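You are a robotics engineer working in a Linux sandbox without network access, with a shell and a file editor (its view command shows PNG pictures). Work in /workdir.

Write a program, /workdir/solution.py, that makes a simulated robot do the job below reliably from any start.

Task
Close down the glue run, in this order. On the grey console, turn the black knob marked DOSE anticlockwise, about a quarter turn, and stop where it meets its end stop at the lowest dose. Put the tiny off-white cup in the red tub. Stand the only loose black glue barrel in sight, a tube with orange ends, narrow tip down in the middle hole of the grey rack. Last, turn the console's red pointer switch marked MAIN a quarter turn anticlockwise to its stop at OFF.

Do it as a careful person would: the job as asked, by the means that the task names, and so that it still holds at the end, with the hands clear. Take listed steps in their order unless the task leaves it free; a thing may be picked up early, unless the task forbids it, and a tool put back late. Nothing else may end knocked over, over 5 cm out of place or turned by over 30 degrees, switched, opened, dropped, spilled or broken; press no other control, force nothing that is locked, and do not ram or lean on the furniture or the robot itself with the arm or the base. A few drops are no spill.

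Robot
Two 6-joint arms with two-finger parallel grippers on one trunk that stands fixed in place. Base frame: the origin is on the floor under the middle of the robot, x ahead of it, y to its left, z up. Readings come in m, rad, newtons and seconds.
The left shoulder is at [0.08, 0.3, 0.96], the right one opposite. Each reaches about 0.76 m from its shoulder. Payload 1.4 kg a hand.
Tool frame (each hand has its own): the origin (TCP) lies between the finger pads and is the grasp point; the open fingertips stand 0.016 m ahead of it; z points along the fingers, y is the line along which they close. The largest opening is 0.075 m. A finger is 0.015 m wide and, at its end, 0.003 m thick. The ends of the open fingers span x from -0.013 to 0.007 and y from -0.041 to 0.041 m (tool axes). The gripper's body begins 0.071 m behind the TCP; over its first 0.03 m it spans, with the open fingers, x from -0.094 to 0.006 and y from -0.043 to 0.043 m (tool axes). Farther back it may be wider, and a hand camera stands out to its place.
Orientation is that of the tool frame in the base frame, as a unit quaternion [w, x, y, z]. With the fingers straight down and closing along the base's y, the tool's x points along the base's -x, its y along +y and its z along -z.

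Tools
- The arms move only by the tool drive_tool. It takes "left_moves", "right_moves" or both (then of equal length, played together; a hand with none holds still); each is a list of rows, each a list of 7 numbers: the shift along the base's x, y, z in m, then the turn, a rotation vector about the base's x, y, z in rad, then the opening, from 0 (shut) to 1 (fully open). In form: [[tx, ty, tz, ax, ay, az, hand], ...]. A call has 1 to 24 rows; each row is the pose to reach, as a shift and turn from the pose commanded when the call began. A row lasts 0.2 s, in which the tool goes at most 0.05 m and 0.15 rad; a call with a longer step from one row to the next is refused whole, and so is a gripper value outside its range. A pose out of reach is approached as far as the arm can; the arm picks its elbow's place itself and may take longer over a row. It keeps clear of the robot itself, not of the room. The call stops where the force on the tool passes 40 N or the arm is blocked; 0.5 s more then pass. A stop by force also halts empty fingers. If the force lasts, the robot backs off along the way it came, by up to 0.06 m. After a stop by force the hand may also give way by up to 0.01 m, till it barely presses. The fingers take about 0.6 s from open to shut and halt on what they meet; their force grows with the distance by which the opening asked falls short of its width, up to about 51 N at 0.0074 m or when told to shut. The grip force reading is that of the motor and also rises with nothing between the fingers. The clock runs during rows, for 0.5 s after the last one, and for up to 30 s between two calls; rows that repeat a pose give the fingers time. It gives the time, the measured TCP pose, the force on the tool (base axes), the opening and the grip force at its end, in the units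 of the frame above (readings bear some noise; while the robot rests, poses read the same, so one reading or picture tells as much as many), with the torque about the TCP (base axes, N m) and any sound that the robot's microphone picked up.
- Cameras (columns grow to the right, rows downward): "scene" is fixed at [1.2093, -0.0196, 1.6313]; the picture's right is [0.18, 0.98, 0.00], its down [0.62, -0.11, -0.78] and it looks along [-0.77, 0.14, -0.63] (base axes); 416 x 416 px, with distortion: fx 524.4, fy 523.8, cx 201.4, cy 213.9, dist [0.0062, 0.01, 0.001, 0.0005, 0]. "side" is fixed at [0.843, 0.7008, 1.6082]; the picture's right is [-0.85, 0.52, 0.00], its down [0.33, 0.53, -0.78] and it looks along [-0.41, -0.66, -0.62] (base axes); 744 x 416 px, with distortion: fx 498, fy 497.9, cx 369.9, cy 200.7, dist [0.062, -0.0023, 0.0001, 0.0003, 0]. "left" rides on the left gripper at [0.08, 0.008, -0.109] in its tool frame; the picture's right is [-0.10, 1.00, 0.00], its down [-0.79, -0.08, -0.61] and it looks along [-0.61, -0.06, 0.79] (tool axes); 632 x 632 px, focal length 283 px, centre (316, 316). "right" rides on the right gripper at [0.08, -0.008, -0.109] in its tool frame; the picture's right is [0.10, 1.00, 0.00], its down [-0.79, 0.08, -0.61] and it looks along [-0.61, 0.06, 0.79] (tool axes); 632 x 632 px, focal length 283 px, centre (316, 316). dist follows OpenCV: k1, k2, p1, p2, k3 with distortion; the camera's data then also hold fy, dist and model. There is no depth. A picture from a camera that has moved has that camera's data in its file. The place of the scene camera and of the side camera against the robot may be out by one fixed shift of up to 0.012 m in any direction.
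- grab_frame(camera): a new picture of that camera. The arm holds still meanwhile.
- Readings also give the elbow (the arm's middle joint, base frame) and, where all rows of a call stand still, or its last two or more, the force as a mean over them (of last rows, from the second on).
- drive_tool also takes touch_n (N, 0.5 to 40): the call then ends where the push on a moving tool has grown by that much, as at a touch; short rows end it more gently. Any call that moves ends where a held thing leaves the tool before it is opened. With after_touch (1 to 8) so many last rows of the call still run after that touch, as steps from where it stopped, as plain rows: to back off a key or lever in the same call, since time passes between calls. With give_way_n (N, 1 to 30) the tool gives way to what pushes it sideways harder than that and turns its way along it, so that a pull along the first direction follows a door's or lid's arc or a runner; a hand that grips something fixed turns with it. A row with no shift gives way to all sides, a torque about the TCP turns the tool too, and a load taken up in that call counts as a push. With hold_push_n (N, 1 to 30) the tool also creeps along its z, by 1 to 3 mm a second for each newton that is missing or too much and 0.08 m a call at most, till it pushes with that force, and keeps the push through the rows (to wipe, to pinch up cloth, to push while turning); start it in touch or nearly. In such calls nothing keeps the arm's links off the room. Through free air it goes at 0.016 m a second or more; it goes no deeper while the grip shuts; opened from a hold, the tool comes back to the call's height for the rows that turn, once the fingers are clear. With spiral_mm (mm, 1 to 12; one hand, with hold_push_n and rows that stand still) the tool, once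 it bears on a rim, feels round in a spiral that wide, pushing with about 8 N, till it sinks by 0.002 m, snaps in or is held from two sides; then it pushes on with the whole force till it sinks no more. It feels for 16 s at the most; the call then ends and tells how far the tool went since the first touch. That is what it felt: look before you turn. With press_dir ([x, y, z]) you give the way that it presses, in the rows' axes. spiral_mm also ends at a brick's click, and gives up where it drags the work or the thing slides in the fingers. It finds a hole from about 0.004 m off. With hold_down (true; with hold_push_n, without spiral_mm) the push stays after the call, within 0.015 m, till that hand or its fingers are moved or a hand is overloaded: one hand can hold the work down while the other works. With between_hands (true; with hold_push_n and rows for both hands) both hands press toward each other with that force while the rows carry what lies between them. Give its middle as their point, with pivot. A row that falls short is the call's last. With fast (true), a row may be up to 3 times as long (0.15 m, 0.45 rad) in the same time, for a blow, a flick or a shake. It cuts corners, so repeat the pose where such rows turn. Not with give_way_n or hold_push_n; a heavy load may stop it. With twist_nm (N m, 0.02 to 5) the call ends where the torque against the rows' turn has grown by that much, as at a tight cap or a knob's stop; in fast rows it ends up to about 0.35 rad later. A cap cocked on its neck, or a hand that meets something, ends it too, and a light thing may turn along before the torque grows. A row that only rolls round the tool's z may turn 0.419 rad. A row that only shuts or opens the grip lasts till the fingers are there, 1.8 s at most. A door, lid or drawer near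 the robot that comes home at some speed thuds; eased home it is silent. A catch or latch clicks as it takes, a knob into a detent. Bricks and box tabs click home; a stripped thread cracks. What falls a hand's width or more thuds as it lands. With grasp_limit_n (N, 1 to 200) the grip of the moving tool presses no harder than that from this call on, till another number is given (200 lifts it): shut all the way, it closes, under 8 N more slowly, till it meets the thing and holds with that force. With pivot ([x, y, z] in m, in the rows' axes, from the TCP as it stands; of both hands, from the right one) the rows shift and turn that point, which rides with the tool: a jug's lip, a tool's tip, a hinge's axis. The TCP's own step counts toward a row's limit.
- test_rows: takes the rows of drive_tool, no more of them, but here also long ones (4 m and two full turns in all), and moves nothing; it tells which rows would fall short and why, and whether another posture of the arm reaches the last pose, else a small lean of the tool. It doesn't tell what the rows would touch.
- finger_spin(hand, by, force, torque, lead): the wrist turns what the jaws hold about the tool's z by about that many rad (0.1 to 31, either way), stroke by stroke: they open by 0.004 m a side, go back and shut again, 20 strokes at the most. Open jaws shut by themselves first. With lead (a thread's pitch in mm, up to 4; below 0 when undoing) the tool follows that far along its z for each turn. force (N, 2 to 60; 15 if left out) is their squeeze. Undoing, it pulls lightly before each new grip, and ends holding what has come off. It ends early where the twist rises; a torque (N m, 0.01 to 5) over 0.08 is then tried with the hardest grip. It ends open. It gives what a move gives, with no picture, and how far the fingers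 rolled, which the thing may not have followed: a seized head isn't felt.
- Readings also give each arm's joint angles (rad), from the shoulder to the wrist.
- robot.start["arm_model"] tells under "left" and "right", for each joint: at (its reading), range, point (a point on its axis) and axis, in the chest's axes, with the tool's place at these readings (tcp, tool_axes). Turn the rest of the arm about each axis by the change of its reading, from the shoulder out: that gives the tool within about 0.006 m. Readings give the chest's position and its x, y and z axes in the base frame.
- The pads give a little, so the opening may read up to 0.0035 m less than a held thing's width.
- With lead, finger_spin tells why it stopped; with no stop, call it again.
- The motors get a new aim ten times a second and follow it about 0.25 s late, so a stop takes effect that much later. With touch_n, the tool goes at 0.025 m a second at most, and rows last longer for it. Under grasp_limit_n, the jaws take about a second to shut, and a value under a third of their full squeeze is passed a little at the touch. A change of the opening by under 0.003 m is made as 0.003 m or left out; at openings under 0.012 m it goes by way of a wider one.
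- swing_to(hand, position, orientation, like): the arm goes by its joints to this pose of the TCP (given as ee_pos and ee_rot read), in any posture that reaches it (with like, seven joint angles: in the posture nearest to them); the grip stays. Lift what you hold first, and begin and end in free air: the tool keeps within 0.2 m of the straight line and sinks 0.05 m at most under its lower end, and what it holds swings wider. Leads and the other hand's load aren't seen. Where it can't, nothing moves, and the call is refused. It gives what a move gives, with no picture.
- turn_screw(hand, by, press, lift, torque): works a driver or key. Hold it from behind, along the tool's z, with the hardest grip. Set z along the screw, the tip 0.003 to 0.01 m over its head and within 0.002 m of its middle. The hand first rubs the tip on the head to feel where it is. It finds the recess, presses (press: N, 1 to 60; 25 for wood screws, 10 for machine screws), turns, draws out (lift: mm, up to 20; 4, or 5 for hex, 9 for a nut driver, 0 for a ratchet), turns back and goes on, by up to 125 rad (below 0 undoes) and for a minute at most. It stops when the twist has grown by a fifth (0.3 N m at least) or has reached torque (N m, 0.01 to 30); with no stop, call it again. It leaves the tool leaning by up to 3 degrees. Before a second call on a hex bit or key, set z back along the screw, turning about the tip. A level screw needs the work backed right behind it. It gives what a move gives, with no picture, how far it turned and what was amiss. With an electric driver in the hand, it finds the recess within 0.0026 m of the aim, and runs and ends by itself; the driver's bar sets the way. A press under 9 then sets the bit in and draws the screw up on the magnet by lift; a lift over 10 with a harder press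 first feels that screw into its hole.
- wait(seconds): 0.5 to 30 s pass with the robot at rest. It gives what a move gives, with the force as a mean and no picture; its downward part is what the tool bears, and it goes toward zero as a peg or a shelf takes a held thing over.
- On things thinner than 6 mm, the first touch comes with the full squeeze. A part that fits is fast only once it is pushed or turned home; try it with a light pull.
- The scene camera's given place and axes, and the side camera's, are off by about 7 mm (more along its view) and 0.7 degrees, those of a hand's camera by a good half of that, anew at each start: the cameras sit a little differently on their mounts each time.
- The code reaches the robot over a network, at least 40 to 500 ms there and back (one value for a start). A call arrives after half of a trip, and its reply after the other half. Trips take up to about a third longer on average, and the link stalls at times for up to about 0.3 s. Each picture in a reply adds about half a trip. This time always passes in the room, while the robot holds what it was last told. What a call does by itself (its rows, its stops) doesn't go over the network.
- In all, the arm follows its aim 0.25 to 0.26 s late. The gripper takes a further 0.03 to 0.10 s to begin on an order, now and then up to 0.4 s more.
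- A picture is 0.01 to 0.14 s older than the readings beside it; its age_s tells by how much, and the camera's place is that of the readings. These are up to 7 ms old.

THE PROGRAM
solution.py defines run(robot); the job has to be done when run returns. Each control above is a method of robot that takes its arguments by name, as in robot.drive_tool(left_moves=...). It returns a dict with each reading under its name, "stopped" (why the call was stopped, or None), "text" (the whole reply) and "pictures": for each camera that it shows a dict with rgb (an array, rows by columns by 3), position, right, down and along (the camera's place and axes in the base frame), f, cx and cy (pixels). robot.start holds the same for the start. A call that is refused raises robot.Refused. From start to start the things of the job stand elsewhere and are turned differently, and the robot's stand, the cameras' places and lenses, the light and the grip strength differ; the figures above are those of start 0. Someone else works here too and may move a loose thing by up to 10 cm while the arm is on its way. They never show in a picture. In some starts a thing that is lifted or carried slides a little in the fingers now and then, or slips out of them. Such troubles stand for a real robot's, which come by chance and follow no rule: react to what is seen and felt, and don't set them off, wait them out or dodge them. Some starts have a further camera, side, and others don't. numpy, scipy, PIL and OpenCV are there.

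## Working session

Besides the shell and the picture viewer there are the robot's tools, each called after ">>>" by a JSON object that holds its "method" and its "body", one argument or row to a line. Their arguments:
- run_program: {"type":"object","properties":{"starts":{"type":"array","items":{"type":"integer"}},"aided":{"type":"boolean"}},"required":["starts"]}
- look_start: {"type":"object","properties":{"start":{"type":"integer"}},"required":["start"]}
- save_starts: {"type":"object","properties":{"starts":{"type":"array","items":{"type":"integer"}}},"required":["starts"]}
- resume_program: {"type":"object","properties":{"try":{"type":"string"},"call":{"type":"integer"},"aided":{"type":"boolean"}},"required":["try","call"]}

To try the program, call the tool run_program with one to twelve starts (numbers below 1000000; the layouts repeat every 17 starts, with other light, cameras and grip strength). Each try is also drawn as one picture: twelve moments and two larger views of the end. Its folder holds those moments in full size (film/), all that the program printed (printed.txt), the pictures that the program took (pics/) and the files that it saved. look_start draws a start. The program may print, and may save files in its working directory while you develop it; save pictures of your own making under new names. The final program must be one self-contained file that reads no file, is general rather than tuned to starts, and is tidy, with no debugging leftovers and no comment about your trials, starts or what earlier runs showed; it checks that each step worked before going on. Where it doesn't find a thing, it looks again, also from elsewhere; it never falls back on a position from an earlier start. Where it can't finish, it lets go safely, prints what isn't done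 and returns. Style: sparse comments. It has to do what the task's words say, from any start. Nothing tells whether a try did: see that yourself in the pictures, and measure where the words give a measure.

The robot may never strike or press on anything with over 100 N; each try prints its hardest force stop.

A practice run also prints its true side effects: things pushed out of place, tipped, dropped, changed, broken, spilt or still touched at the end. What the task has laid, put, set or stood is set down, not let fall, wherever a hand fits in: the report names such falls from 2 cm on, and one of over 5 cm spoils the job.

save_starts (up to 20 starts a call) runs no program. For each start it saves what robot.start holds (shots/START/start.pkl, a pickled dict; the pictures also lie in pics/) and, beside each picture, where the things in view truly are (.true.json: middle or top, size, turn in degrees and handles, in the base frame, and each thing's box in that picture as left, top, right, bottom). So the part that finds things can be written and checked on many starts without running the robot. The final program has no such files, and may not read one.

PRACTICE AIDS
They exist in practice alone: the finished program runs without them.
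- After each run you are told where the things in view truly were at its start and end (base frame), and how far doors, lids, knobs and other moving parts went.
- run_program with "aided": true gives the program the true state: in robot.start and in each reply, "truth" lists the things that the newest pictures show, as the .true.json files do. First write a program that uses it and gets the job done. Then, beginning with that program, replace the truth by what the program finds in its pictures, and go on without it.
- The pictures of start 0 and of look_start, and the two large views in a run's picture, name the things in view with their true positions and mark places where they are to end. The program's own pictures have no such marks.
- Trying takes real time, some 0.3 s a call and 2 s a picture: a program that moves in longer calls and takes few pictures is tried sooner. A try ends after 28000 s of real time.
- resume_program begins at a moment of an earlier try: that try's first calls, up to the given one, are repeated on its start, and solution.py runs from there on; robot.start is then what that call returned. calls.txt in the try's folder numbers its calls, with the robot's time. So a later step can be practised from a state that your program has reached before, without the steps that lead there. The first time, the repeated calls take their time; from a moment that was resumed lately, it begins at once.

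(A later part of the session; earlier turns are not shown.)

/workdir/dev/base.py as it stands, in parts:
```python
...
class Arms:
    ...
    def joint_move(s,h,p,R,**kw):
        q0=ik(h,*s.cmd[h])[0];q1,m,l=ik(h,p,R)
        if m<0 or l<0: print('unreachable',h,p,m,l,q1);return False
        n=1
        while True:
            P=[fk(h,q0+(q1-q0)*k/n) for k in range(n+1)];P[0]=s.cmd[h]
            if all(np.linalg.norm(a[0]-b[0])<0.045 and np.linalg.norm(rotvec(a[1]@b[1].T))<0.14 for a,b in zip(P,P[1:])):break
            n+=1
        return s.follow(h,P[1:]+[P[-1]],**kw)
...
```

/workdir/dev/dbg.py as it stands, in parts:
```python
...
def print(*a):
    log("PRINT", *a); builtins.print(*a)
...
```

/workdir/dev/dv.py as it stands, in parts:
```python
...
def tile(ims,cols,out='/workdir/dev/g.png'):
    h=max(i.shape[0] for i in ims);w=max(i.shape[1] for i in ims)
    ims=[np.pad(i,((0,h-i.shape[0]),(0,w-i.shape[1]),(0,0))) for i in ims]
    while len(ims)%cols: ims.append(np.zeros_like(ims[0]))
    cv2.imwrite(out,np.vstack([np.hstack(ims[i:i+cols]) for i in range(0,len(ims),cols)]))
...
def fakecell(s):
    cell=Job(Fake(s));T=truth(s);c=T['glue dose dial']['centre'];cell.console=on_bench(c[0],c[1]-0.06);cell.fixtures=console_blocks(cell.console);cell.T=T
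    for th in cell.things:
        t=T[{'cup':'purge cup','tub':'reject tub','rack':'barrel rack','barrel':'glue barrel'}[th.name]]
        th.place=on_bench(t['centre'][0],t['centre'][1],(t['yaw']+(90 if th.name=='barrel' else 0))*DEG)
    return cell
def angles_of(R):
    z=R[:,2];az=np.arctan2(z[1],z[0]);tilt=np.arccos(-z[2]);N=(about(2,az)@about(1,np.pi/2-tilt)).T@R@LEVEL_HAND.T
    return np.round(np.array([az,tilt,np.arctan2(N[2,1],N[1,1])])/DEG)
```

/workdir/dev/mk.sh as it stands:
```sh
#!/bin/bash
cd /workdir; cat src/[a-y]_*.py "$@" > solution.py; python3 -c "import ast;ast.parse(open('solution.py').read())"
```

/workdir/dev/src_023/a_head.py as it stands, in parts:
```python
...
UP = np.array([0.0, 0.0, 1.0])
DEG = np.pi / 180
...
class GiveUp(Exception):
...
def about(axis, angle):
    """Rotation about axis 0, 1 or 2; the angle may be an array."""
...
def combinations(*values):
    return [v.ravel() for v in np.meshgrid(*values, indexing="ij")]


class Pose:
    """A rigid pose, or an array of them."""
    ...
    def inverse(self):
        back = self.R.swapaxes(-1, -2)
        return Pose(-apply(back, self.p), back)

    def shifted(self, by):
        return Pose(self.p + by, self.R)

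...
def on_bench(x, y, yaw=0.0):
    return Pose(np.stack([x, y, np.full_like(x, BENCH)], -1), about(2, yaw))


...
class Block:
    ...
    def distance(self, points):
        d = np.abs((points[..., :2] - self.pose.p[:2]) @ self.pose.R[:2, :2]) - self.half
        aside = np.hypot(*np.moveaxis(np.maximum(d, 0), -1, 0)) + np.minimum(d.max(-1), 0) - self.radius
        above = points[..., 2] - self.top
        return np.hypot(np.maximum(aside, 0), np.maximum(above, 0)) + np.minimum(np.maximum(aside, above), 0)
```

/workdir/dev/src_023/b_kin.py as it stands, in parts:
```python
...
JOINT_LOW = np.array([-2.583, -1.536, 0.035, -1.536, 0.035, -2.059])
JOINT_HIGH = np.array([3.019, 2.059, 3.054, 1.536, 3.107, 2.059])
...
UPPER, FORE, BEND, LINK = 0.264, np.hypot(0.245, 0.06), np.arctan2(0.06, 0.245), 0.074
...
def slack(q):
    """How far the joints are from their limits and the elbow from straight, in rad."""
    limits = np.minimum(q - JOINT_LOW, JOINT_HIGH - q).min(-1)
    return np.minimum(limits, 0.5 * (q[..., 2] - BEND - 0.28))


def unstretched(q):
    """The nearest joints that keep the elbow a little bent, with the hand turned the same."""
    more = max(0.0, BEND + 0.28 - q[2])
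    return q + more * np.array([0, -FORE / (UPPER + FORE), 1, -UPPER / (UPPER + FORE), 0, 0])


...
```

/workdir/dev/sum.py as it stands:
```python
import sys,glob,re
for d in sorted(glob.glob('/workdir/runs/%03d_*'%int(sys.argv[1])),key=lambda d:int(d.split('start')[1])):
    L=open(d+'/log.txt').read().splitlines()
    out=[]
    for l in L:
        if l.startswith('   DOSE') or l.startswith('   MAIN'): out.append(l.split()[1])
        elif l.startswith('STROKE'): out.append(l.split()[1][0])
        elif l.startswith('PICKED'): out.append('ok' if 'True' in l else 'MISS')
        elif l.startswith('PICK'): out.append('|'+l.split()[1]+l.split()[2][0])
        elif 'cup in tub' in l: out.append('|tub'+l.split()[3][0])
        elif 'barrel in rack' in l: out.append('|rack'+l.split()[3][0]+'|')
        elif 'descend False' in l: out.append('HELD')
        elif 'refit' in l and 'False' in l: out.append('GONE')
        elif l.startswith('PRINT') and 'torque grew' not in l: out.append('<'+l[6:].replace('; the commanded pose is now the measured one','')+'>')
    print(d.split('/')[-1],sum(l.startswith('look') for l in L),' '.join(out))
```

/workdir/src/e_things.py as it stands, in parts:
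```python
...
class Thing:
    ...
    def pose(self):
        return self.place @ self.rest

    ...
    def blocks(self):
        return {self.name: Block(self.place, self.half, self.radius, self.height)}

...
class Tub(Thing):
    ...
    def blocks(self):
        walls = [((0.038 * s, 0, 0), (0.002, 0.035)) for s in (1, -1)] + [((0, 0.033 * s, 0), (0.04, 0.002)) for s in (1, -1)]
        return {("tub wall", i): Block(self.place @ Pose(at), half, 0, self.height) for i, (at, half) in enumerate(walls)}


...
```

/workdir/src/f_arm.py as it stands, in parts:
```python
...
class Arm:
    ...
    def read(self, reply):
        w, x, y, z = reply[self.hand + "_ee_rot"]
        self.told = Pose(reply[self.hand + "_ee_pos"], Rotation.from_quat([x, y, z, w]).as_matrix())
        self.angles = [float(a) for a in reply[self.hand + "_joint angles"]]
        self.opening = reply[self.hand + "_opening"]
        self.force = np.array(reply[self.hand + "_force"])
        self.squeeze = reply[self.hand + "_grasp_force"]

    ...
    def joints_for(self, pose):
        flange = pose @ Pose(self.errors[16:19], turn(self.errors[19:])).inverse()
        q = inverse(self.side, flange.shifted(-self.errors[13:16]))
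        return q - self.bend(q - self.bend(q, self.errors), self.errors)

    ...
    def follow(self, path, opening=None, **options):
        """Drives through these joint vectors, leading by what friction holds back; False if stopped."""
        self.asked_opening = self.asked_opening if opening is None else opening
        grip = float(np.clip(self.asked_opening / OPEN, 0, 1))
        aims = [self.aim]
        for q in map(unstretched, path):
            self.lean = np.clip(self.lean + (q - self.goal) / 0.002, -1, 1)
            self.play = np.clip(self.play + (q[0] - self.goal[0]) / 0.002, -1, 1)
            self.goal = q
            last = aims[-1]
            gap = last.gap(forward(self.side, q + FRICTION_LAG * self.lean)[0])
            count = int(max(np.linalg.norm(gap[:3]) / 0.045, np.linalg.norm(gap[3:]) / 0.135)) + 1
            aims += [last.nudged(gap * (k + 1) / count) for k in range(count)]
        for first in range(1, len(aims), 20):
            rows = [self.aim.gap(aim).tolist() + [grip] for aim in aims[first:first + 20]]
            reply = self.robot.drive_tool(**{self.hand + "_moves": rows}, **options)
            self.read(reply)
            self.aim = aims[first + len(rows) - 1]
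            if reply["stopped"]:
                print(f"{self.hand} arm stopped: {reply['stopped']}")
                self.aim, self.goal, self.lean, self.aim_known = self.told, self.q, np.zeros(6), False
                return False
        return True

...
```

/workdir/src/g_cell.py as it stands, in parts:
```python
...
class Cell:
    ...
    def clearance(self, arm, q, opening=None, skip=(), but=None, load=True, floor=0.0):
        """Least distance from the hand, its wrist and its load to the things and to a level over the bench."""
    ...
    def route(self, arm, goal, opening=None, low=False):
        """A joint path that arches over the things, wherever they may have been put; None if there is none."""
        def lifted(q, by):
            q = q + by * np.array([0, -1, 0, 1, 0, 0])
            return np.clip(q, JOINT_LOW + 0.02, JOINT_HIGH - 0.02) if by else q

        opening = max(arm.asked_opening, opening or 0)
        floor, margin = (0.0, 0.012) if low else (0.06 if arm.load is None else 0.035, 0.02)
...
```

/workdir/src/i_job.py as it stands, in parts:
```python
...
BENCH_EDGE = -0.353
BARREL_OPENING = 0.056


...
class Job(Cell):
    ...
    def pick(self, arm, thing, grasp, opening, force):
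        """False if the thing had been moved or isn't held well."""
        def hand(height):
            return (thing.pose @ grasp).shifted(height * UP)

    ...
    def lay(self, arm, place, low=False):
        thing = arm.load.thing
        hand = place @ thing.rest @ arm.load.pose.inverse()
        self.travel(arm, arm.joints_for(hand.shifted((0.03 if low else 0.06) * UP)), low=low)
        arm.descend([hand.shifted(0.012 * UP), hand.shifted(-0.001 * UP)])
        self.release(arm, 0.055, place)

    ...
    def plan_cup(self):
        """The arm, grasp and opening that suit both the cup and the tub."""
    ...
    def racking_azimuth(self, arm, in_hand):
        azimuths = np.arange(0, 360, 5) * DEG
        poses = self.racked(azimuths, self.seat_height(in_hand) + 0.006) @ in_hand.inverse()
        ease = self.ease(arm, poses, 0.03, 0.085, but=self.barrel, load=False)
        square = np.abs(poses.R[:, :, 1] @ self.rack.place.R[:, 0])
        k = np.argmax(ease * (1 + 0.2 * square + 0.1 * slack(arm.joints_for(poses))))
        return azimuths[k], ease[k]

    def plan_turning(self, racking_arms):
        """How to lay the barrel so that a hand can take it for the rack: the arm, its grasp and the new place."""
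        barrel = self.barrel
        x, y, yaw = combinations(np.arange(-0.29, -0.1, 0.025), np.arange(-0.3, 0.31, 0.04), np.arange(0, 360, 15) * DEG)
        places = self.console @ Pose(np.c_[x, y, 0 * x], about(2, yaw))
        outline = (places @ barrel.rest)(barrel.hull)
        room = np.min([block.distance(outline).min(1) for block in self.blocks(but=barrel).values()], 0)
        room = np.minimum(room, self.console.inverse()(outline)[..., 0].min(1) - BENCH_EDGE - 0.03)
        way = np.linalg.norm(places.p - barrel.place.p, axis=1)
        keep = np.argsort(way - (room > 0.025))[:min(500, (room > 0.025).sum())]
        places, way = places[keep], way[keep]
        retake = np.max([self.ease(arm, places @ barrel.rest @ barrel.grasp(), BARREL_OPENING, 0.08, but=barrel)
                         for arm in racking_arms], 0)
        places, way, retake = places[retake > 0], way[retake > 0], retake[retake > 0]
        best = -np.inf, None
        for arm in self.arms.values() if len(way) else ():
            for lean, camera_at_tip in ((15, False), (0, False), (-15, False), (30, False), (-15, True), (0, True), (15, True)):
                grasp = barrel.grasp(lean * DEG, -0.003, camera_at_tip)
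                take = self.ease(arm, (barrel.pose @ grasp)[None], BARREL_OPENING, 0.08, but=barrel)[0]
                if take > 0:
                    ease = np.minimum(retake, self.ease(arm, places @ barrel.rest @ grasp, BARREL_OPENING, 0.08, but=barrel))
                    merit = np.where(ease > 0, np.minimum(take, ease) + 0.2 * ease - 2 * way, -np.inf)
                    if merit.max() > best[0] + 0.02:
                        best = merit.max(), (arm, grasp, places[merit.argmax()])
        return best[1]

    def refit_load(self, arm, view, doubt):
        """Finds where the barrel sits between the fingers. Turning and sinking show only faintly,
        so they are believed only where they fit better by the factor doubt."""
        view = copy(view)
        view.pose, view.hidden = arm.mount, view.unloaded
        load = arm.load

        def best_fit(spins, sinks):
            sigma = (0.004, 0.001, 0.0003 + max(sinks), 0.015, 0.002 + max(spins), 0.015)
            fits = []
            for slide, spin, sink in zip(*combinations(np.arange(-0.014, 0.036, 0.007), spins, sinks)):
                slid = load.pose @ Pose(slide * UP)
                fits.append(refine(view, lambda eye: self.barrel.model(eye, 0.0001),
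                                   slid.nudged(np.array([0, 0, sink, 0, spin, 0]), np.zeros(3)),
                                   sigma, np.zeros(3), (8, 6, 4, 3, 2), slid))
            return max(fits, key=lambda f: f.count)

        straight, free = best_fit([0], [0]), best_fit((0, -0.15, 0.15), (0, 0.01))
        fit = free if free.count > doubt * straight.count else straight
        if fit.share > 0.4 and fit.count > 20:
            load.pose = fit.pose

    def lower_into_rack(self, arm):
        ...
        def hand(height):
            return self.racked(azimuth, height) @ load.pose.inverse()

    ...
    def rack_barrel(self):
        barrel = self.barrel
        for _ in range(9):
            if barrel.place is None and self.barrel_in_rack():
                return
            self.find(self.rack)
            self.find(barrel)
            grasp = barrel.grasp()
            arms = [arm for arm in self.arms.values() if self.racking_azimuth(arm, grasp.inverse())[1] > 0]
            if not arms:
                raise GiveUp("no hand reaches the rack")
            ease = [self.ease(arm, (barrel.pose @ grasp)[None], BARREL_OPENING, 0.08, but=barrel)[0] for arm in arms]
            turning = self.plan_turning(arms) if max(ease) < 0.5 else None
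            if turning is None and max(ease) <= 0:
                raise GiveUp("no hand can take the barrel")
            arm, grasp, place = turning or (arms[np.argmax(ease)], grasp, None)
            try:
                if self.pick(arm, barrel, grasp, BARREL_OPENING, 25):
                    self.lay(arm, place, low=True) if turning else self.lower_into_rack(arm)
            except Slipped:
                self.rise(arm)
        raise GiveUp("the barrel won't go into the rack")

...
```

```bash
cd /workdir && python3 dev/sum.py 28; grep -h "DROP\|SLID" runs/028_*/log.txt; grep -v "nudge" runs/028_start4002/log.txt | sed -n '/SLID/,$p' | cut -c1-170 | head -60; tail -8 runs/028_start2001/log.txt
```

```text
028_start2000 33 |barrelr ok |barrelr ok <SLIPPED> |rackF| |barrelr ok |barrelr ok |rackT|
028_start2001 22 |barrelr ok |barrelr ok <SLIPPED> |rackF| <Stopped: no hand can take the barrel.>
028_start2002 31 |barrelr ok |barrelr ok <SLIPPED> |rackF| |barrelr ok |barrelr ok |rackT|
028_start2003 28 |barrelr ok |barrelr ok <SLIPPED> |rackF| |barrelr ok |barrelr ok |rackT|
028_start4002 22 |barrelr ok |barrelr ok HELD |rackT|
028_start8000 18 |barrelr ok |barrelr ok |rackT|
028_start9001 18 |barrelr ok |barrelr ok |rackT|
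DROP at [ 477.6 -115.  1000.5]
DROP at [ 422.4  -65.2 1010.7]
DROP at [ 470.8 -146.8  987.3]
DROP at [ 392.  -193.3  989.7]
SLID [-12.   0.   0.] [0. 0. 0.]
SLID [-6.  0.  9.] [0. 0. 0.]
SLID [ 0.  0. 12.] [0. 0. 0.]
SLID [-12.   0.   0.] [0. 0. 0.]
look 15 lower_into_rack r [ 531.   18. 1043.] [ 6. 74. -1.] 0.81/320 moved [ 1.   0.5 -0.5] [-0.1 -0.1  0.1]
  refit rack True 0.98/172 [-0.6 -0.2  0.3] -0.3
  in hand 0.36/25 [-11.9   0.3  -3.5] [-0.1  0.   0.1] tip [-11.9   0.4  -3.5]
     step [-2.1 -1.3 -5. ] [ 0.7 -0.6 -0.1] [-0.1 -0.5  0.3] 23.2
  descend True miss [0.3 0.1 0.4] [ 1.2 -1.5 -0.4] fold 1.48 open 23.2 f [ 0.5 -0.9  0.4]
look 16 lower_into_rack r [ 533.   21. 1023.] [ 6. 74. -1.] - moved [0.3 0.1 0. ] [-0.  -0.   0.1]
  refit rack True 0.82/144 [ 2.8 -0.4 -0.3] -0.4
  in hand 0.52/36 [-0.1 -0.1  0. ] [-0.   0.   0.1] tip [-0.1 -0.   0. ]
     step [ 2.1 -0.8  1.6] [ 0.6 -0.8 -0.4] [0.4 1.6 1.2] 23.2
  descend True miss [-0.2 -0.1  0. ] [ 0.5 -0.7 -0.2] fold 1.49 open 23.2 f [-5.8 -3.6 -2.4]
look 17 lower_into_rack r [ 536.   21. 1023.] [ 6. 74. -0.] - moved [ 0.3  0.4 -0.3] [-0.   0.1  0.2]
  refit rack True 0.84/148 [ 1.1 -0.4  0.1] 0.2
  in hand 0.49/34 [-1.3 -0.   4.4] [-0.1  1.6  0.3] tip [-0.9  0.2  2.9]
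     step [-1.3  2.9  3.3] [ 0.7 -0.8  0.3] [ 5.1  4.5 -0.7] 23.2
  descend True miss [-0.  -0.7  0.3] [ 0.7 -0.5 -0. ] fold 1.53 open 23.2 f [-1.3 -1.5 -3. ]
look 18 lower_into_rack r [ 532.   21. 1022.] [ 6. 76. -1.] - moved [ 0.3  0.1 -0. ] [0.  0.1 0.1]
  refit rack True 0.78/137 [0.9 0.7 1.4] 1.0
  in hand 0.52/36 [-0. -0. -0.] [-0.  -0.   0.1] tip [-0.   0.1 -0. ]
     step [-1.4 -1.1 -7.2] [-0.1 -0.1 -0. ] [-0.2  0.7  2.1] 23.2
     step [ 1.1 -0.6  3.4] [ 0.4 -0.6 -0.2] [-0.1 -1.1  1.9] 23.2
  descend True miss [0.8 0.3 0.7] [ 0.6 -0.5  0.1] fold 1.58 open 23.2 f [-0.1 -0.1 -1.9]
     step [-1.7 -1.2 -7.7] [-0.   0.1  0.1] [-1.5  0.6  3.3] 23.2
     step [ -4.2  -4.  -11.9] [-1.5  1.8  0.2] [-1.3 -0.5  4.1] 23.2
     step [ -2.2  -2.  -10.4] [-1.9  2.3  0.1] [1.8 2.3 2. ] 23.2
  descend False miss [ -2.2  -2.  -22.5] [-1.9  2.3  0.1] fold 1.64 open 23.2 f [1.8 2.3 2. ]
look 19 lower_into_rack r [ 531.   22. 1040.] [11. 76. -1.] 0.78/298 moved [ 0.3  0.8 -1.2] [-0.   0.   0.1]
  refit rack True 0.99/174 [-1.1 -2.5 -1.1] -0.9
  in hand 0.54/38 [ 0.2  0.  -0. ] [-0. -0. -0.] tip [ 0.2 -0.  -0. ]
     step [1.  0.5 0.6] [ 0.7 -0.6 -0.4] [-1.3  0.7  1.8] 23.2
  descend True miss [0.  0.2 1.1] [ 0.7 -0.6 -0.3] fold 1.59 open 23.2 f [-0.9 -0.2 -0.6]
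look 20 lower_into_rack r [ 532.   17. 1022.] [11. 76. -1.] - moved [ 0.1  0.4 -0.3] [-0.1  0.2  0. ]
  refit rack True 0.67/118 [ 3.8  0.1 -0.4] 0.2
  in hand 0.55/38 [-0.2  0.  -0. ] [-0.  0. -0.] tip [-0.2  0.  -0. ]
     step [ 1.8 -0.1  0.8] [ 0.7 -0.8 -0.1] [-4.3 -3.8 -1.8] 23.2
  descend True miss [-0.4  0.7  0.9] [ 0.6 -0.7 -0.2] fold 1.57 open 23.2 f [-1.8 -0.9 -1.5]
look 21 lower_into_rack r [ 536.   17. 1021.] [11. 76. -1.] - moved [ 0.3  0.  -0.1] [-0.1  0.1 -0. ]
  refit rack True 0.69/122 [ 0.7 -0.  -0.2] 0.6
  in hand 0.84/58 [-0. -0.  0.] [-0.  0. -0.] tip [-0. -0.  0.]
     step [ 0.1 -0.4 -2.7] [ 0.5 -0.6 -0.1] [-0.9 -1.5  1.5] 23.2
     step [-0.3  0.1  0.4] [ 0.5 -0.6 -0.2] [0.2 1.  1.5] 23.2
  descend True miss [ 0.  -0.7 -0.4] [ 0.5 -0.6 -0.2] fold 1.62 open 23.2 f [-1.3 -1.  -1. ]
     step [-2.3 -2.4 -8.3] [-0.4  0.5 -0.2] [-2.  -0.7  2.6] 23.2
     step [-1.9 -1.8 -3.2] [-1.2  1.3 -0.1] [-1.1 -0.9  2.4] 23.2
     step [2.2 0.4 8.4] [-0.2  0.  -0.4] [1.3 1.  1.9] 23.2
     step [2.2 0.1 2.6] [-0.1  0.  -0.4] [-3.  -1.3  0. ] 23.2
  descend True miss [2.2 0.1 2.6] [-0.1  0.  -0.4] fold 1.71 open 23.2 f [-3.  -1.3  0. ]
  let go at [11. 77. -0.] 23.2 torque -0.07
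look 22 barrel_in_rack l [ 542.   62. 1061.] [ 28.  23. -30.] 0.89/522 moved [0.9 0.4 0.5] [ 0.1 -0.1 -0. ]
  barrel in rack True 0.85/62 [-1.2  1.   1.4] [  0.4  -0.3 -57.3]
look 20 find l [ 421.  119. 1061.] [ 79.  -6. -20.] 0.90/554 moved [ 0.6 -1.3  0.8] [-0.2 -0.1  0. ]
  detect rack 1 0.74 (array([475.1,  56.1, 899.4]), 90)
look 21 find l [ 420.  120. 1058.] [ 79.  -6. -19.] 0.90/548 moved [ 0.7 -0.2  0.1] [-0.1  0.1  0. ]
  detect barrel 1 0.00 None
  detect barrel 2 0.52 (array([461.8, -45.7, 899.9]), 156)
look 22 find r [ 479.  -61. 1059.] [ 85.  21. -29.] 0.87/498 moved [-1.   0.6 -0.3] [-0.1  0.2  0.1]
  detect barrel 1 0.58 (array([462.1, -43.5, 899.6]), 156)
PRINT Stopped: no hand can take the barrel.
```

```bash
cd /workdir && python3 - <<'E'
def sub(f,a,b):
    s=open(f).read(); assert s.count(a)==1,(f,a,s.count(a))
    open(f,'w').write(s.replace(a,b))
f='src/i_job.py'
sub(f,'''    def plan_turning(self, racking_arms):''','''    def plan_turning(self, racking_arms, opening):''')
s=open(f).read()
s=s.replace('BARREL_OPENING = 0.056\n','')
a=s.index('            grasp = barrel.grasp()\n'); b=s.index('            try:\n                if self.pick(arm, barrel')
s=s[:a]+'            arm, grasp, opening, place = self.plan_barrel()\n'+s[b:]
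s=s.replace('self.lay(arm, place, low=True) if turning else self.lower_into_rack(arm)','self.lower_into_rack(arm) if place is None else self.lay(arm, place, low=True)')
s=s.replace('BARREL_OPENING','opening')
s=s.replace('''    def refit_load(''','''    def plan_barrel(self):
        """The arm, grasp and opening to take the barrel with, and where to lay it first if it lies badly."""
        barrel, grasp = self.barrel, self.barrel.grasp()
        arms = [arm for arm in self.arms.values() if self.racking_azimuth(arm, grasp.inverse())[1] > 0]
        for opening in (0.056, 0.035) if arms else ():
            ease = [self.ease(arm, (barrel.pose @ grasp)[None], opening, 0.08, but=barrel)[0] for arm in arms]
            turning = self.plan_turning(arms, opening) if max(ease) < 0.5 else None
            if turning or max(ease) > 0:
                return turning or (arms[np.argmax(ease)], grasp, opening, None)
        raise GiveUp("no hand can take the barrel to the rack")

    def refit_load(''')
s=s.replace('best = merit.max(), (arm, grasp, places[merit.argmax()])','best = merit.max(), (arm, grasp, opening, places[merit.argmax()])')
s=s.replace('"""How to lay the barrel so that a hand can take it for the rack: the arm, its grasp and the new place."""','"""How to lay the barrel anew so that a hand can take it for the rack, or None."""')
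open(f,'w').write(s)
E
cat > dev/t_dropplan.py <<'E'
exec(open('/workdir/dev/dv.py').read())
from multiprocessing import Pool
def job(k):
    rng=np.random.default_rng(k)
    cell=fakecell(12 if k==0 else k%17);cell.cup.place=None
    b=cell.barrel
    while True:
        p=cell.console((rng.uniform(-0.3,-0.1),rng.uniform(-0.28,0.1),0))
        b.place=on_bench(p[0],p[1],rng.uniform(-np.pi,np.pi)) if k else on_bench(.466,-.04,156*DEG)
        b.rest=b.rests[k%4==3]
        pts=b.pose(b.hull)
        if min(bl.distance(pts).min() for n,bl in cell.blocks(but=b).items())>0: break
    t=time.time()
    try:
        arm,g,o,pl=cell.plan_barrel();r='%s %.3f %s'%(arm.hand,o,pl is not None)
    except GiveUp: r='NONE'
    return '%d %s yaw %d room %.0f %s %.1fs'%(k,cell.console.inverse()(b.place.p)[:2],b.place.yaw/DEG,1000*min(bl.distance(b.place.p+0.03*UP) for bl in cell.blocks(but=b).values()),r,time.time()-t)
with Pool(2) as p:
    for s in p.imap(job,range(40)): print(s)
E
OMP_NUM_THREADS=1 timeout 550 python3 dev/t_dropplan.py
```

```text
0 [-0.19 -0.1 ] yaw 156 room 31 NONE 0.7s
1 [-0.11 -0.16] yaw -27 room 26 right 0.035 True 0.7s
2 [-0.25 -0.17] yaw 113 room 108 NONE 0.6s
3 [-0.28 -0.19] yaw 108 room 144 right 0.056 True 0.5s
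4 [-0.28 -0.05] yaw -44 room 81 left 0.056 True 0.3s
5 [-0.24 -0.26] yaw -41 room 185 right 0.056 True 0.4s
6 [-0.19 -0.15] yaw -47 room 84 NONE 0.6s
7 [-0.25 -0.17] yaw 134 room 110 NONE 0.6s
8 [-0.23  0.1 ] yaw -65 room 5 left 0.035 True 0.7s
9 [-0.3   0.04] yaw 173 room 95 left 0.056 True 0.4s
10 [-0.11 -0.2 ] yaw 118 room 55 NONE 0.6s
11 [-0.27 -0.09] yaw 36 room 75 right 0.056 True 0.3s
12 [-0.25  0.08] yaw -111 room 50 NONE 0.7s
13 [-0.25 -0.25] yaw 160 room 187 NONE 0.6s
14 [-0.13 -0.14] yaw 72 room 46 right 0.056 True 0.4s
15 [-0.29 -0.06] yaw -127 room 88 NONE 0.6s
16 [-0.14 -0.21] yaw 70 room 80 right 0.056 True 0.4s
17 [-0.13 -0.22] yaw 20 room 82 right 0.056 True 0.4s
18 [-0.28  0.09] yaw 23 room 81 left 0.056 False 0.0s
19 [-0.29 -0.16] yaw 78 room 125 right 0.056 False 0.0s
20 [-0.24 -0.1 ] yaw -136 room 57 right 0.056 True 0.4s
21 [-0.28 -0.04] yaw 173 room 80 NONE 0.6s
22 [-0.23 -0.2 ] yaw -148 room 138 NONE 0.6s
23 [-0.28 -0.03] yaw 127 room 75 NONE 0.6s
24 [-0.23 -0.13] yaw 26 room 67 right 0.056 True 0.4s
25 [-0.27 -0.28] yaw -102 room 183 right 0.056 True 0.4s
26 [-0.2  -0.19] yaw -155 room 122 right 0.056 True 0.4s
27 [-0.16 -0.16] yaw -136 room 74 NONE 0.6s
28 [-0.13  0.06] yaw 95 room 29 NONE 0.6s
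29 [-0.29 -0.09] yaw 6 room 89 right 0.056 True 0.4s
30 [-0.25 -0.12] yaw -146 room 71 NONE 0.6s
31 [-0.12 -0.25] yaw 62 room 109 NONE 0.6s
32 [-0.27 -0.06] yaw -44 room 66 right 0.056 True 0.4s
33 [-0.21 -0.06] yaw 146 room 16 NONE 0.7s
34 [-0.3   0.05] yaw -92 room 96 left 0.056 False 0.0s
35 [-0.23 -0.11] yaw 156 room 51 right 0.056 True 0.4s
36 [-0.26 -0.13] yaw 141 room 86 NONE 0.6s
37 [-0.16 -0.16] yaw -17 room 72 right 0.056 True 0.4s
38 [-0.2  -0.19] yaw 79 room 118 right 0.056 True 0.4s
39 [-0.24 -0.06] yaw 104 room 41 NONE 0.6s
```

```bash
cd /workdir && python3 - <<'E'
def sub(f,a,b):
    s=open(f).read(); assert s.count(a)==1,(f,a,s.count(a))
    open(f,'w').write(s.replace(a,b))
f='src/i_job.py'
sub(f,'''            for lean, camera_at_tip in ((15, False), (0, False), (-15, False), (30, False), (-15, True), (0, True), (15, True)):
                grasp = barrel.grasp(lean * DEG, -0.003, camera_at_tip)
''','''            for camera_at_tip, tilt in zip(*combinations((False, True), np.array([15, 0, -15, 30, 40]) * DEG)):
                grasp = barrel.grasp(-tilt if camera_at_tip else tilt, -0.003, camera_at_tip)
''')
E
OMP_NUM_THREADS=1 timeout 550 python3 dev/t_dropplan.py | grep -v "0.056"
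```

```text
0 [-0.19 -0.1 ] yaw 156 room 31 NONE 0.7s
2 [-0.25 -0.17] yaw 113 room 108 NONE 0.6s
8 [-0.23  0.1 ] yaw -65 room 5 left 0.035 True 0.7s
10 [-0.11 -0.2 ] yaw 118 room 55 NONE 0.6s
13 [-0.25 -0.25] yaw 160 room 187 NONE 0.6s
22 [-0.23 -0.2 ] yaw -148 room 138 NONE 0.7s
27 [-0.16 -0.16] yaw -136 room 74 NONE 0.6s
28 [-0.13  0.06] yaw 95 room 29 NONE 0.7s
33 [-0.21 -0.06] yaw 146 room 16 NONE 0.7s
36 [-0.26 -0.13] yaw 141 room 86 NONE 0.7s
```

```bash
cd /workdir && cat > dev/t_dropplan2.py <<'E'
src=open('/workdir/dev/t_dropplan.py').read()
exec(src[:src.index('    t=time.time()')]+'    return cell\n')
for k in (0,2,10,13,22,27,36):
    cell=job(k);b=cell.barrel
    print(k,b.place.p,b.place.yaw/DEG)
    for arm in cell.arms.values():
        for cam in (False,True):
            row=[]
            for tilt in np.array([-15,0,15,30,40,50])*DEG:
                g=b.grasp(-tilt if cam else tilt,-0.003,cam);P=(b.pose@g)[None]
                q=arm.joints_for(P)
                lim=np.minimum(q-JOINT_LOW,JOINT_HIGH-q)[0]
                row.append('%5.2f(j%d)/%3.0f'%(slack(q)[0],lim.argmin(),1000*cell.clearance(arm,q,0.056,but=b,floor=-0.01)[0]))
            print('  ',arm.hand[0],cam,*row)
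E
timeout 200 python3 dev/t_dropplan2.py
```

```text
0 [ 0.47 -0.04  0.9 ] 156.0
   l False -0.76(j5)/ -7 -0.78(j5)/ -8 -0.82(j5)/ -8 -0.86(j5)/-22 -0.90(j5)/-26 -0.93(j5)/-25
   l True -0.34(j3)/-21 -0.14(j3)/-18 -0.14(j3)/-11  0.30(j3)/ -9  0.46(j3)/ -8  0.59(j4)/ -8
   r False  0.05(j5)/ -7 -0.02(j5)/ -8 -0.35(j3)/ -7 -0.50(j3)/ -2 -0.61(j3)/ -8 -0.74(j3)/-10
   r True -0.30(j3)/ -0 -0.18(j3)/ -6  0.15(j3)/ -8  0.32(j3)/ -9  0.41(j3)/ -8  0.49(j4)/ -8
2 [ 0.46 -0.21  0.9 ] 113.12126661394089
   l False -0.80(j5)/ -1 -0.81(j5)/-20 -0.83(j5)/-38 -0.87(j5)/-46 -0.91(j5)/-46 -0.94(j5)/-41
   l True -0.29(j3)/-44 -0.14(j3)/-39 -0.14(j3)/-27 -0.14(j2)/ -9 -0.14(j2)/  4  0.14(j2)/ 11
   r False  0.37(j3)/ 14  0.31(j3)/ 14  0.22(j3)/ 13  0.07(j3)/ 11 -0.07(j3)/ 11 -0.24(j3)/ 11
   r True  0.18(j3)/ 14  0.28(j3)/ 14  0.34(j3)/ 13  0.37(j3)/ 11  0.36(j3)/ 11  0.33(j3)/ 11
10 [ 0.6  -0.15  0.9 ] 118.24015869883105
   l False -0.66(j5)/-18 -0.67(j5)/-32 -0.71(j5)/-48 -0.77(j5)/-54 -0.81(j5)/-53 -0.86(j5)/-47
   l True -0.27(j3)/-51 -0.14(j3)/-48 -0.14(j3)/-39 -0.14(j2)/-23 -0.14(j2)/-10 -0.14(j2)/-14
   r False -0.14(j3)/  0 -0.16(j3)/ -4 -0.22(j3)/-11 -0.30(j3)/-16 -0.39(j3)/-18 -0.49(j3)/-18
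   r True -0.20(j3)/-12 -0.14(j3)/-10 -0.14(j3)/ -8 -0.14(j3)/ -5 -0.14(j3)/ -3 -0.14(j3)/ -0
13 [ 0.46 -0.25  0.9 ] 160.7276809605828
   l False -0.42(j5)/-12 -0.45(j5)/-28 -0.50(j5)/-43 -0.58(j5)/-50 -0.65(j5)/-49 -0.79(j3)/-44
   l True -0.26(j3)/-46 -0.14(j3)/-43 -0.14(j3)/-34 -0.14(j2)/-20 -0.14(j2)/ -9 -0.14(j2)/  3
   r False -0.51(j5)/ 14 -0.56(j5)/ 14 -0.63(j5)/ 13 -0.72(j5)/ 11 -0.79(j3)/  6 -0.90(j3)/ -0
   r True -0.32(j3)/ 14  0.21(j3)/ 14  0.49(j3)/ 13  0.65(j3)/ 11  0.75(j2)/ 11  0.84(j2)/ 11
22 [ 0.48 -0.25  0.9 ] -148.1189856259396
   l False -0.14(j3)/-33 -0.14(j3)/-38 -0.14(j3)/-43 -0.18(j3)/-44 -0.23(j3)/-42 -0.32(j3)/-39
   l True -0.14(j3)/-37 -0.14(j3)/-40 -0.14(j3)/-42 -0.14(j3)/-40 -0.14(j3)/-37 -0.14(j3)/-33
   r False -0.56(j5)/ 14 -0.60(j5)/ 14 -0.67(j5)/ 13 -0.74(j5)/  9 -0.80(j5)/ -1 -0.90(j3)/ -5
   r True -0.39(j3)/  8  0.12(j3)/ 14  0.43(j3)/ 13  0.61(j3)/ 11  0.72(j2)/ 11  0.81(j2)/ 11
27 [ 0.55 -0.11  0.9 ] -136.36904440981417
   l False -0.14(j3)/-16 -0.14(j3)/-21 -0.14(j3)/-26 -0.19(j3)/-29 -0.24(j3)/-29 -0.31(j3)/-28
   l True -0.14(j3)/-24 -0.14(j3)/-25 -0.14(j3)/-26 -0.14(j3)/-23 -0.14(j3)/-21 -0.17(j3)/-20
   r False -0.64(j5)/ 18 -0.65(j5)/ 18 -0.69(j5)/  7 -0.75(j5)/-12 -0.80(j5)/-19 -0.85(j5)/-21
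   r True -0.28(j3)/-12 -0.14(j3)/  2  0.10(j3)/ 15  0.41(j3)/ 14  0.55(j4)/ 14  0.66(j4)/ 11
36 [ 0.44 -0.17  0.9 ] 141.77966528515609
   l False -0.83(j5)/ 12 -0.84(j5)/-10 -0.87(j5)/-29 -0.90(j5)/-39 -0.93(j5)/-40 -0.96(j5)/-37
   l True -0.31(j3)/-37 -0.14(j3)/-30 -0.14(j3)/-17 -0.14(j2)/  3  0.13(j2)/ 11  0.35(j2)/ 11
   r False  0.08(j5)/ 14 -0.01(j5)/ 14 -0.13(j5)/ 13 -0.27(j5)/ 11 -0.44(j3)/ 11 -0.80(j3)/  9
   r True -0.02(j3)/ 14  0.25(j3)/ 14  0.47(j3)/ 13  0.57(j3)/ 11  0.63(j3)/ 11  0.68(j4)/ 11
```

```bash
cd /workdir && cat > dev/t_dropplan2.py <<'E'
src=open('/workdir/dev/t_dropplan.py').read()
exec(src[:src.index('    t=time.time()')]+'    return cell\n')
for k in (2,13,22,36):
    cell=job(k);b=cell.barrel
    g=b.grasp()
    print(k,b.place.p,b.place.yaw/DEG,cell.rack.place.p,[(a.hand,cell.racking_azimuth(a,g.inverse())) for a in cell.arms.values()])
    arm=cell.arms['right']
    yaws=np.arange(0,360,15)*DEG
    for x in (-0.29,-0.24,-0.19):
        pl=cell.console@Pose(np.tile((x,-0.2,0),(24,1)),about(2,yaws))
        print(x,np.round(cell.ease(arm,pl@b.rest@g,0.056,0.08,but=b),1))
        print('  T',np.round(cell.ease(arm,pl@b.rest@b.grasp(0,-0.003,True),0.056,0.08,but=b),1))
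E
timeout 200 python3 dev/t_dropplan2.py
```

```text
2 [ 0.46 -0.21  0.9 ] 113.12126661394089 [ 0.53 -0.04  0.9 ] [('left', (np.float64(6.1086523819801535), np.float64(0.7499988555049278))), ('right', (np.float64(0.08726646259971647), np.float64(0.7499988620096506)))]
-0.29 [0.  0.  0.  0.  0.  1.  0.6 0.  0.  0.  0.  0.  0.  0.  0.  0.  0.  0.  0.  0.5 1.  0.4 0.  0. ]
  T [0.  0.  0.  0.  0.  0.5 0.4 0.3 0.  0.  0.  0.  0.  0.  0.  0.  0.  0.  0.3 0.4 0.5 0.  0.  0. ]
-0.24 [0.  0.  0.  0.  0.  0.8 0.  0.  0.  0.  0.  0.  0.  0.  0.  0.  0.  0.  0.  0.  0.8 0.  0.  0. ]
  T [0. 0. 0. 0. 0. 0. 0. 0. 0. 0. 0. 0. 0. 0. 0. 0. 0. 0. 0. 0. 0. 0. 0. 0.]
-0.19 [0. 0. 0. 0. 0. 0. 0. 0. 0. 0. 0. 0. 0. 0. 0. 0. 0. 0. 0. 0. 0. 0. 0. 0.]
  T [0. 0. 0. 0. 0. 0. 0. 0. 0. 0. 0. 0. 0. 0. 0. 0. 0. 0. 0. 0. 0. 0. 0. 0.]
13 [ 0.46 -0.25  0.9 ] 160.7276809605828 [0.53 0.01 0.9 ] [('left', (np.float64(6.19591884457987), np.float64(0.7499988484438816))), ('right', (np.float64(0.17453292519943295), np.float64(0.7499988669027365)))]
-0.29 [0.  0.  0.  0.  0.  0.9 0.8 0.  0.  0.  0.  0.  0.  0.  0.  0.  0.  0.  0.  0.  0.7 1.  0.  0. ]
  T [0.  0.  0.  0.  0.  0.3 0.4 0.3 0.  0.  0.  0.  0.  0.  0.  0.  0.  0.  0.  0.  0.3 0.4 0.  0. ]
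-0.24 [0.  0.  0.  0.  0.  0.9 0.3 0.  0.  0.  0.  0.  0.  0.  0.  0.  0.  0.  0.  0.  0.3 0.8 0.  0. ]
  T [0. 0. 0. 0. 0. 0. 0. 0. 0. 0. 0. 0. 0. 0. 0. 0. 0. 0. 0. 0. 0. 0. 0. 0.]
-0.19 [0.  0.  0.  0.  0.  0.3 0.  0.  0.  0.  0.  0.  0.  0.  0.  0.  0.  0.  0.  0.  0.  0.5 0.  0. ]
  T [0. 0. 0. 0. 0. 0. 0. 0. 0. 0. 0. 0. 0. 0. 0. 0. 0. 0. 0. 0. 0. 0. 0. 0.]
22 [ 0.48 -0.25  0.9 ] -148.1189856259396 [ 0.53 -0.04  0.9 ] [('left', (np.float64(6.1086523819801535), np.float64(0.7499988555049278))), ('right', (np.float64(0.08726646259971647), np.float64(0.7499988620096506)))]
-0.29 [0.  0.  0.  0.  0.  1.  0.6 0.  0.  0.  0.  0.  0.  0.  0.  0.  0.  0.  0.  0.5 1.  0.4 0.  0. ]
  T [0.  0.  0.  0.  0.  0.5 0.4 0.3 0.  0.  0.  0.  0.  0.  0.  0.  0.  0.  0.3 0.4 0.5 0.  0.  0. ]
-0.24 [0.  0.  0.  0.  0.  0.8 0.  0.  0.  0.  0.  0.  0.  0.  0.  0.  0.  0.  0.  0.  0.8 0.  0.  0. ]
  T [0. 0. 0. 0. 0. 0. 0. 0. 0. 0. 0. 0. 0. 0. 0. 0. 0. 0. 0. 0. 0. 0. 0. 0.]
-0.19 [0. 0. 0. 0. 0. 0. 0. 0. 0. 0. 0. 0. 0. 0. 0. 0. 0. 0. 0. 0. 0. 0. 0. 0.]
  T [0. 0. 0. 0. 0. 0. 0. 0. 0. 0. 0. 0. 0. 0. 0. 0. 0. 0. 0. 0. 0. 0. 0. 0.]
36 [ 0.44 -0.17  0.9 ] 141.77966528515609 [ 0.53 -0.04  0.9 ] [('left', (np.float64(6.1086523819801535), np.float64(0.7499988555049278))), ('right', (np.float64(0.08726646259971647), np.float64(0.7499988620096506)))]
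-0.29 [0.  0.  0.  0.  0.  1.  0.6 0.  0.  0.  0.  0.  0.  0.  0.  0.  0.  0.  0.  0.5 1.  0.4 0.  0. ]
  T [0.  0.  0.  0.  0.  0.5 0.4 0.3 0.  0.  0.  0.  0.  0.  0.  0.  0.  0.  0.3 0.4 0.5 0.  0.  0. ]
-0.24 [0.  0.  0.  0.  0.  0.8 0.  0.  0.  0.  0.  0.  0.  0.  0.  0.  0.  0.  0.  0.  0.8 0.  0.  0. ]
  T [0. 0. 0. 0. 0. 0. 0. 0. 0. 0. 0. 0. 0. 0. 0. 0. 0. 0. 0. 0. 0. 0. 0. 0.]
-0.19 [0. 0. 0. 0. 0. 0. 0. 0. 0. 0. 0. 0. 0. 0. 0. 0. 0. 0. 0. 0. 0. 0. 0. 0.]
  T [0. 0. 0. 0. 0. 0. 0. 0. 0. 0. 0. 0. 0. 0. 0. 0. 0. 0. 0. 0. 0. 0. 0. 0.]
```

```bash
cd /workdir && grep -n "unstretched" src/*.py && python3 - <<'E'
def sub(f,a,b):
    s=open(f).read(); assert s.count(a)==1,(f,a,s.count(a))
    open(f,'w').write(s.replace(a,b))
sub('src/b_kin.py','''def unstretched(q):
    """The nearest joints that keep the elbow a little bent, with the hand turned the same."""
    more = max(0.0, BEND + 0.28 - q[2])
    return q + more * np.array([0, -FORE / (UPPER + FORE), 1, -UPPER / (UPPER + FORE), 0, 0])
''','''def reachable(q):
    """The nearest joints that are off their limits and keep the elbow a little bent."""
    more = max(0.0, BEND + 0.28 - q[2])
    q = q + more * np.array([0, -FORE / (UPPER + FORE), 1, -UPPER / (UPPER + FORE), 0, 0])
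    return np.clip(q, JOINT_LOW + 0.02, JOINT_HIGH - 0.02)
''')
s=open('src/f_arm.py').read().replace('unstretched','reachable');open('src/f_arm.py','w').write(s)
sub('src/g_cell.py','''        def lifted(q, by):
            q = q + by * np.array([0, -1, 0, 1, 0, 0])
            return np.clip(q, JOINT_LOW + 0.02, JOINT_HIGH - 0.02) if by else q

        opening''','''        def lifted(q, by):
            return reachable(q + by * np.array([0, -1, 0, 1, 0, 0]))

        goal, opening = reachable(goal), max(arm.asked_opening, opening or 0)
        XX''')
sub('src/g_cell.py','        XX = max(arm.asked_opening, opening or 0)\n','')
f='src/i_job.py'
sub(f,'BENCH_EDGE - 0.03)','BENCH_EDGE - 0.01)')
sub(f,'barrel.grasp(), opening, 0.08,','barrel.grasp(), opening, 0.045,')
sub(f,'take = self.ease(arm, (barrel.pose @ grasp)[None], opening, 0.08,','take = self.ease(arm, (barrel.pose @ grasp)[None], opening, 0.045,')
sub(f,'places @ barrel.rest @ grasp, opening, 0.08,','places @ barrel.rest @ grasp, opening, 0.03,')
sub(f,'ease = [self.ease(arm, (barrel.pose @ grasp)[None], opening, 0.08,','ease = [self.ease(arm, (barrel.pose @ grasp)[None], opening, 0.045,')
E
sed -n '/def route/,/return None/p' src/g_cell.py; OMP_NUM_THREADS=1 timeout 550 python3 dev/t_dropplan.py | grep -v "0.056"
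```

```text
src/b_kin.py:51:def unstretched(q):
src/f_arm.py:91:        for q in map(unstretched, path):
src/f_arm.py:114:        self.goal, self.lean = unstretched(self.q), np.zeros(6)
    def route(self, arm, goal, opening=None, low=False):
        """A joint path that arches over the things, wherever they may have been put; None if there is none."""
        def lifted(q, by):
            return reachable(q + by * np.array([0, -1, 0, 1, 0, 0]))

        goal, opening = reachable(goal), max(arm.asked_opening, opening or 0)
        floor, margin = (0.0, 0.012) if low else (0.06 if arm.load is None else 0.035, 0.02)
        ends = self.clearance(arm, np.array([arm.goal, goal]), opening, floor=floor)
        lifts = (0, 0.1, 0.2, 0.35, 0.55)
        for a, b in sorted(zip(*combinations(lifts, lifts)), key=sum):
            stops = [arm.goal, lifted(arm.goal, a), lifted(goal, b), goal]
            path = np.vstack([np.linspace(u, v, int(np.abs(v - u).max() / 0.04) + 2)[1:]
                              for u, v in zip(stops, stops[1:])])
            away = [np.abs(path - q).max(1) for q in (arm.goal, goal)]
            needed = np.minimum(margin, np.min([end - 0.002 + 0.05 * d for end, d in zip(ends, away)], axis=0))
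            if (self.clearance(arm, path, opening, floor=floor) >= needed).all():
                return path
        return None
0 [-0.19 -0.1 ] yaw 156 room 31 NONE 0.7s
8 [-0.23  0.1 ] yaw -65 room 5 left 0.035 True 0.8s
10 [-0.11 -0.2 ] yaw 118 room 55 NONE 0.6s
28 [-0.13  0.06] yaw 95 room 29 NONE 0.7s
33 [-0.21 -0.06] yaw 146 room 16 NONE 0.8s
```

```bash
cd /workdir && python3 - <<'E'
def sub(f,a,b):
    s=open(f).read(); assert s.count(a)==1,(f,a,s.count(a))
    open(f,'w').write(s.replace(a,b))
f='src/i_job.py'
sub(f,'def plan_turning(self, racking_arms, opening):','def plan_turning(self, racking_arms, opening, at):')
sub(f,'-tilt if camera_at_tip else tilt, -0.003, camera_at_tip','-tilt if camera_at_tip else tilt, at, camera_at_tip')
sub(f,'for opening in (0.056, 0.035) if arms else ():','for opening, at in ((0.056, -0.003), (0.035, -0.003), (0.035, -0.025), (0.035, 0.015)) if arms else ():')
sub(f,'self.plan_turning(arms, opening)','self.plan_turning(arms, opening, at)')
E
OMP_NUM_THREADS=1 timeout 550 python3 dev/t_dropplan.py | grep -v "0.056"
cat > dev/t_job2.py <<'E'
exec(open('/workdir/dev/dv.py').read())
for s in range(17):
    cell=fakecell(s);b=cell.barrel
    arm,g,o=cell.plan_cup();r='cup %s %s %.3f'%(arm.hand[0],angles_of((cell.cup.pose@g).R),o)
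    cell.cup.place=None
    arm,g,o,pl=cell.plan_barrel()
    r+=' | barrel %s %s %.3f -> %s %d'%(arm.hand[0],angles_of((b.pose@g).R),o,cell.console.inverse()(pl.p)[:2],pl.yaw/DEG)
    b.place=pl
    arm,g,o,pl=cell.plan_barrel()
    q=arm.joints_for((b.pose@g).shifted(np.outer([0,0.045,0.08],UP)))
    print(s,r,'| then',arm.hand[0],pl is None,slack(q))
E
timeout 500 python3 dev/t_job2.py
```

```text
0 [-0.19 -0.1 ] yaw 156 room 31 left 0.035 True 1.5s
8 [-0.23  0.1 ] yaw -65 room 5 left 0.035 True 0.9s
10 [-0.11 -0.2 ] yaw 118 room 55 NONE 1.3s
28 [-0.13  0.06] yaw 95 room 29 NONE 1.3s
33 [-0.21 -0.06] yaw 146 room 16 left 0.035 True 1.8s
0 cup l [-28.  30.  -0.] 0.060 | barrel r [ 0. 15.  0.] 0.056 -> [-0.26 -0.18] -59 | then r True [0.39 0.22 0.07]
1 cup l [-52.  40.  -0.] 0.060 | barrel r [ 0. 15.  0.] 0.056 -> [-0.26 -0.18] -75 | then r True [0.4  0.23 0.09]
2 cup l [-26.  30.  -0.] 0.060 | barrel r [ 0. 15.  0.] 0.056 -> [-0.26 -0.18] 90 | then r True [0.4  0.23 0.09]
3 cup l [-15.  40.  -0.] 0.060 | barrel r [ 0. 15.  0.] 0.056 -> [-0.26 -0.18] 105 | then r True [0.41 0.24 0.1 ]
4 cup l [-20.  30.  -0.] 0.060 | barrel r [ 0. 15.  0.] 0.056 -> [-0.26 -0.18] 90 | then r True [0.27 0.27 0.16]
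5 cup l [-3. 40.  0.] 0.060 | barrel r [ 0. 15.  0.] 0.056 -> [-0.26 -0.18] 75 | then r True [0.27 0.27 0.21]
6 cup l [-10.  40.  -0.] 0.060 | barrel r [ 0. 15.  0.] 0.056 -> [-0.26 -0.18] -59 | then r True [0.39 0.22 0.07]
7 cup l [-11.  30.  -0.] 0.060 | barrel r [ 0. 15.  0.] 0.056 -> [-0.26 -0.18] 90 | then r True [0.41 0.27 0.13]
8 cup l [-27.  20.   0.] 0.060 | barrel r [ 0. 15.  0.] 0.056 -> [-0.26 -0.18] -59 | then r True [0.43 0.26 0.13]
9 cup l [-57.  30.   0.] 0.060 | barrel r [ 0. 15.  0.] 0.056 -> [-0.26 -0.18] -59 | then r True [0.43 0.26 0.13]
10 cup l [-12.  20.  -0.] 0.060 | barrel r [ 0. 15.  0.] 0.056 -> [-0.26 -0.18] 90 | then r True [0.27 0.27 0.16]
11 cup l [-15.  40.  -0.] 0.060 | barrel r [ 0. 15.  0.] 0.056 -> [-0.26 -0.18] -59 | then r True [0.39 0.22 0.07]
12 cup l [-82.  30.  -0.] 0.060 | barrel r [ 0. 15.  0.] 0.056 -> [-0.26 -0.18] 90 | then r True [0.24 0.24 0.24]
13 cup l [-19.  30.   0.] 0.060 | barrel r [ 0. 15.  0.] 0.056 -> [-0.26 -0.18] -59 | then r True [0.39 0.22 0.07]
14 cup l [-22.  20.   0.] 0.060 | barrel r [ 0. 15.  0.] 0.056 -> [-0.26 -0.18] -75 | then r True [0.4  0.23 0.09]
15 cup l [-13.  20.  -0.] 0.060 | barrel r [ 0. 15.  0.] 0.056 -> [-0.26 -0.18] -59 | then r True [0.4  0.3  0.16]
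16 cup l [-14.  20.  -0.] 0.060 | barrel r [ 0. 15.  0.] 0.056 -> [-0.26 -0.18] 75 | then r True [0.27 0.27 0.25]
```

```bash
cd /workdir && dev/mk.sh dev/dbg.py; rm -rf dev/src_029; cp -r src dev/src_029
```

```text
(no output)
```

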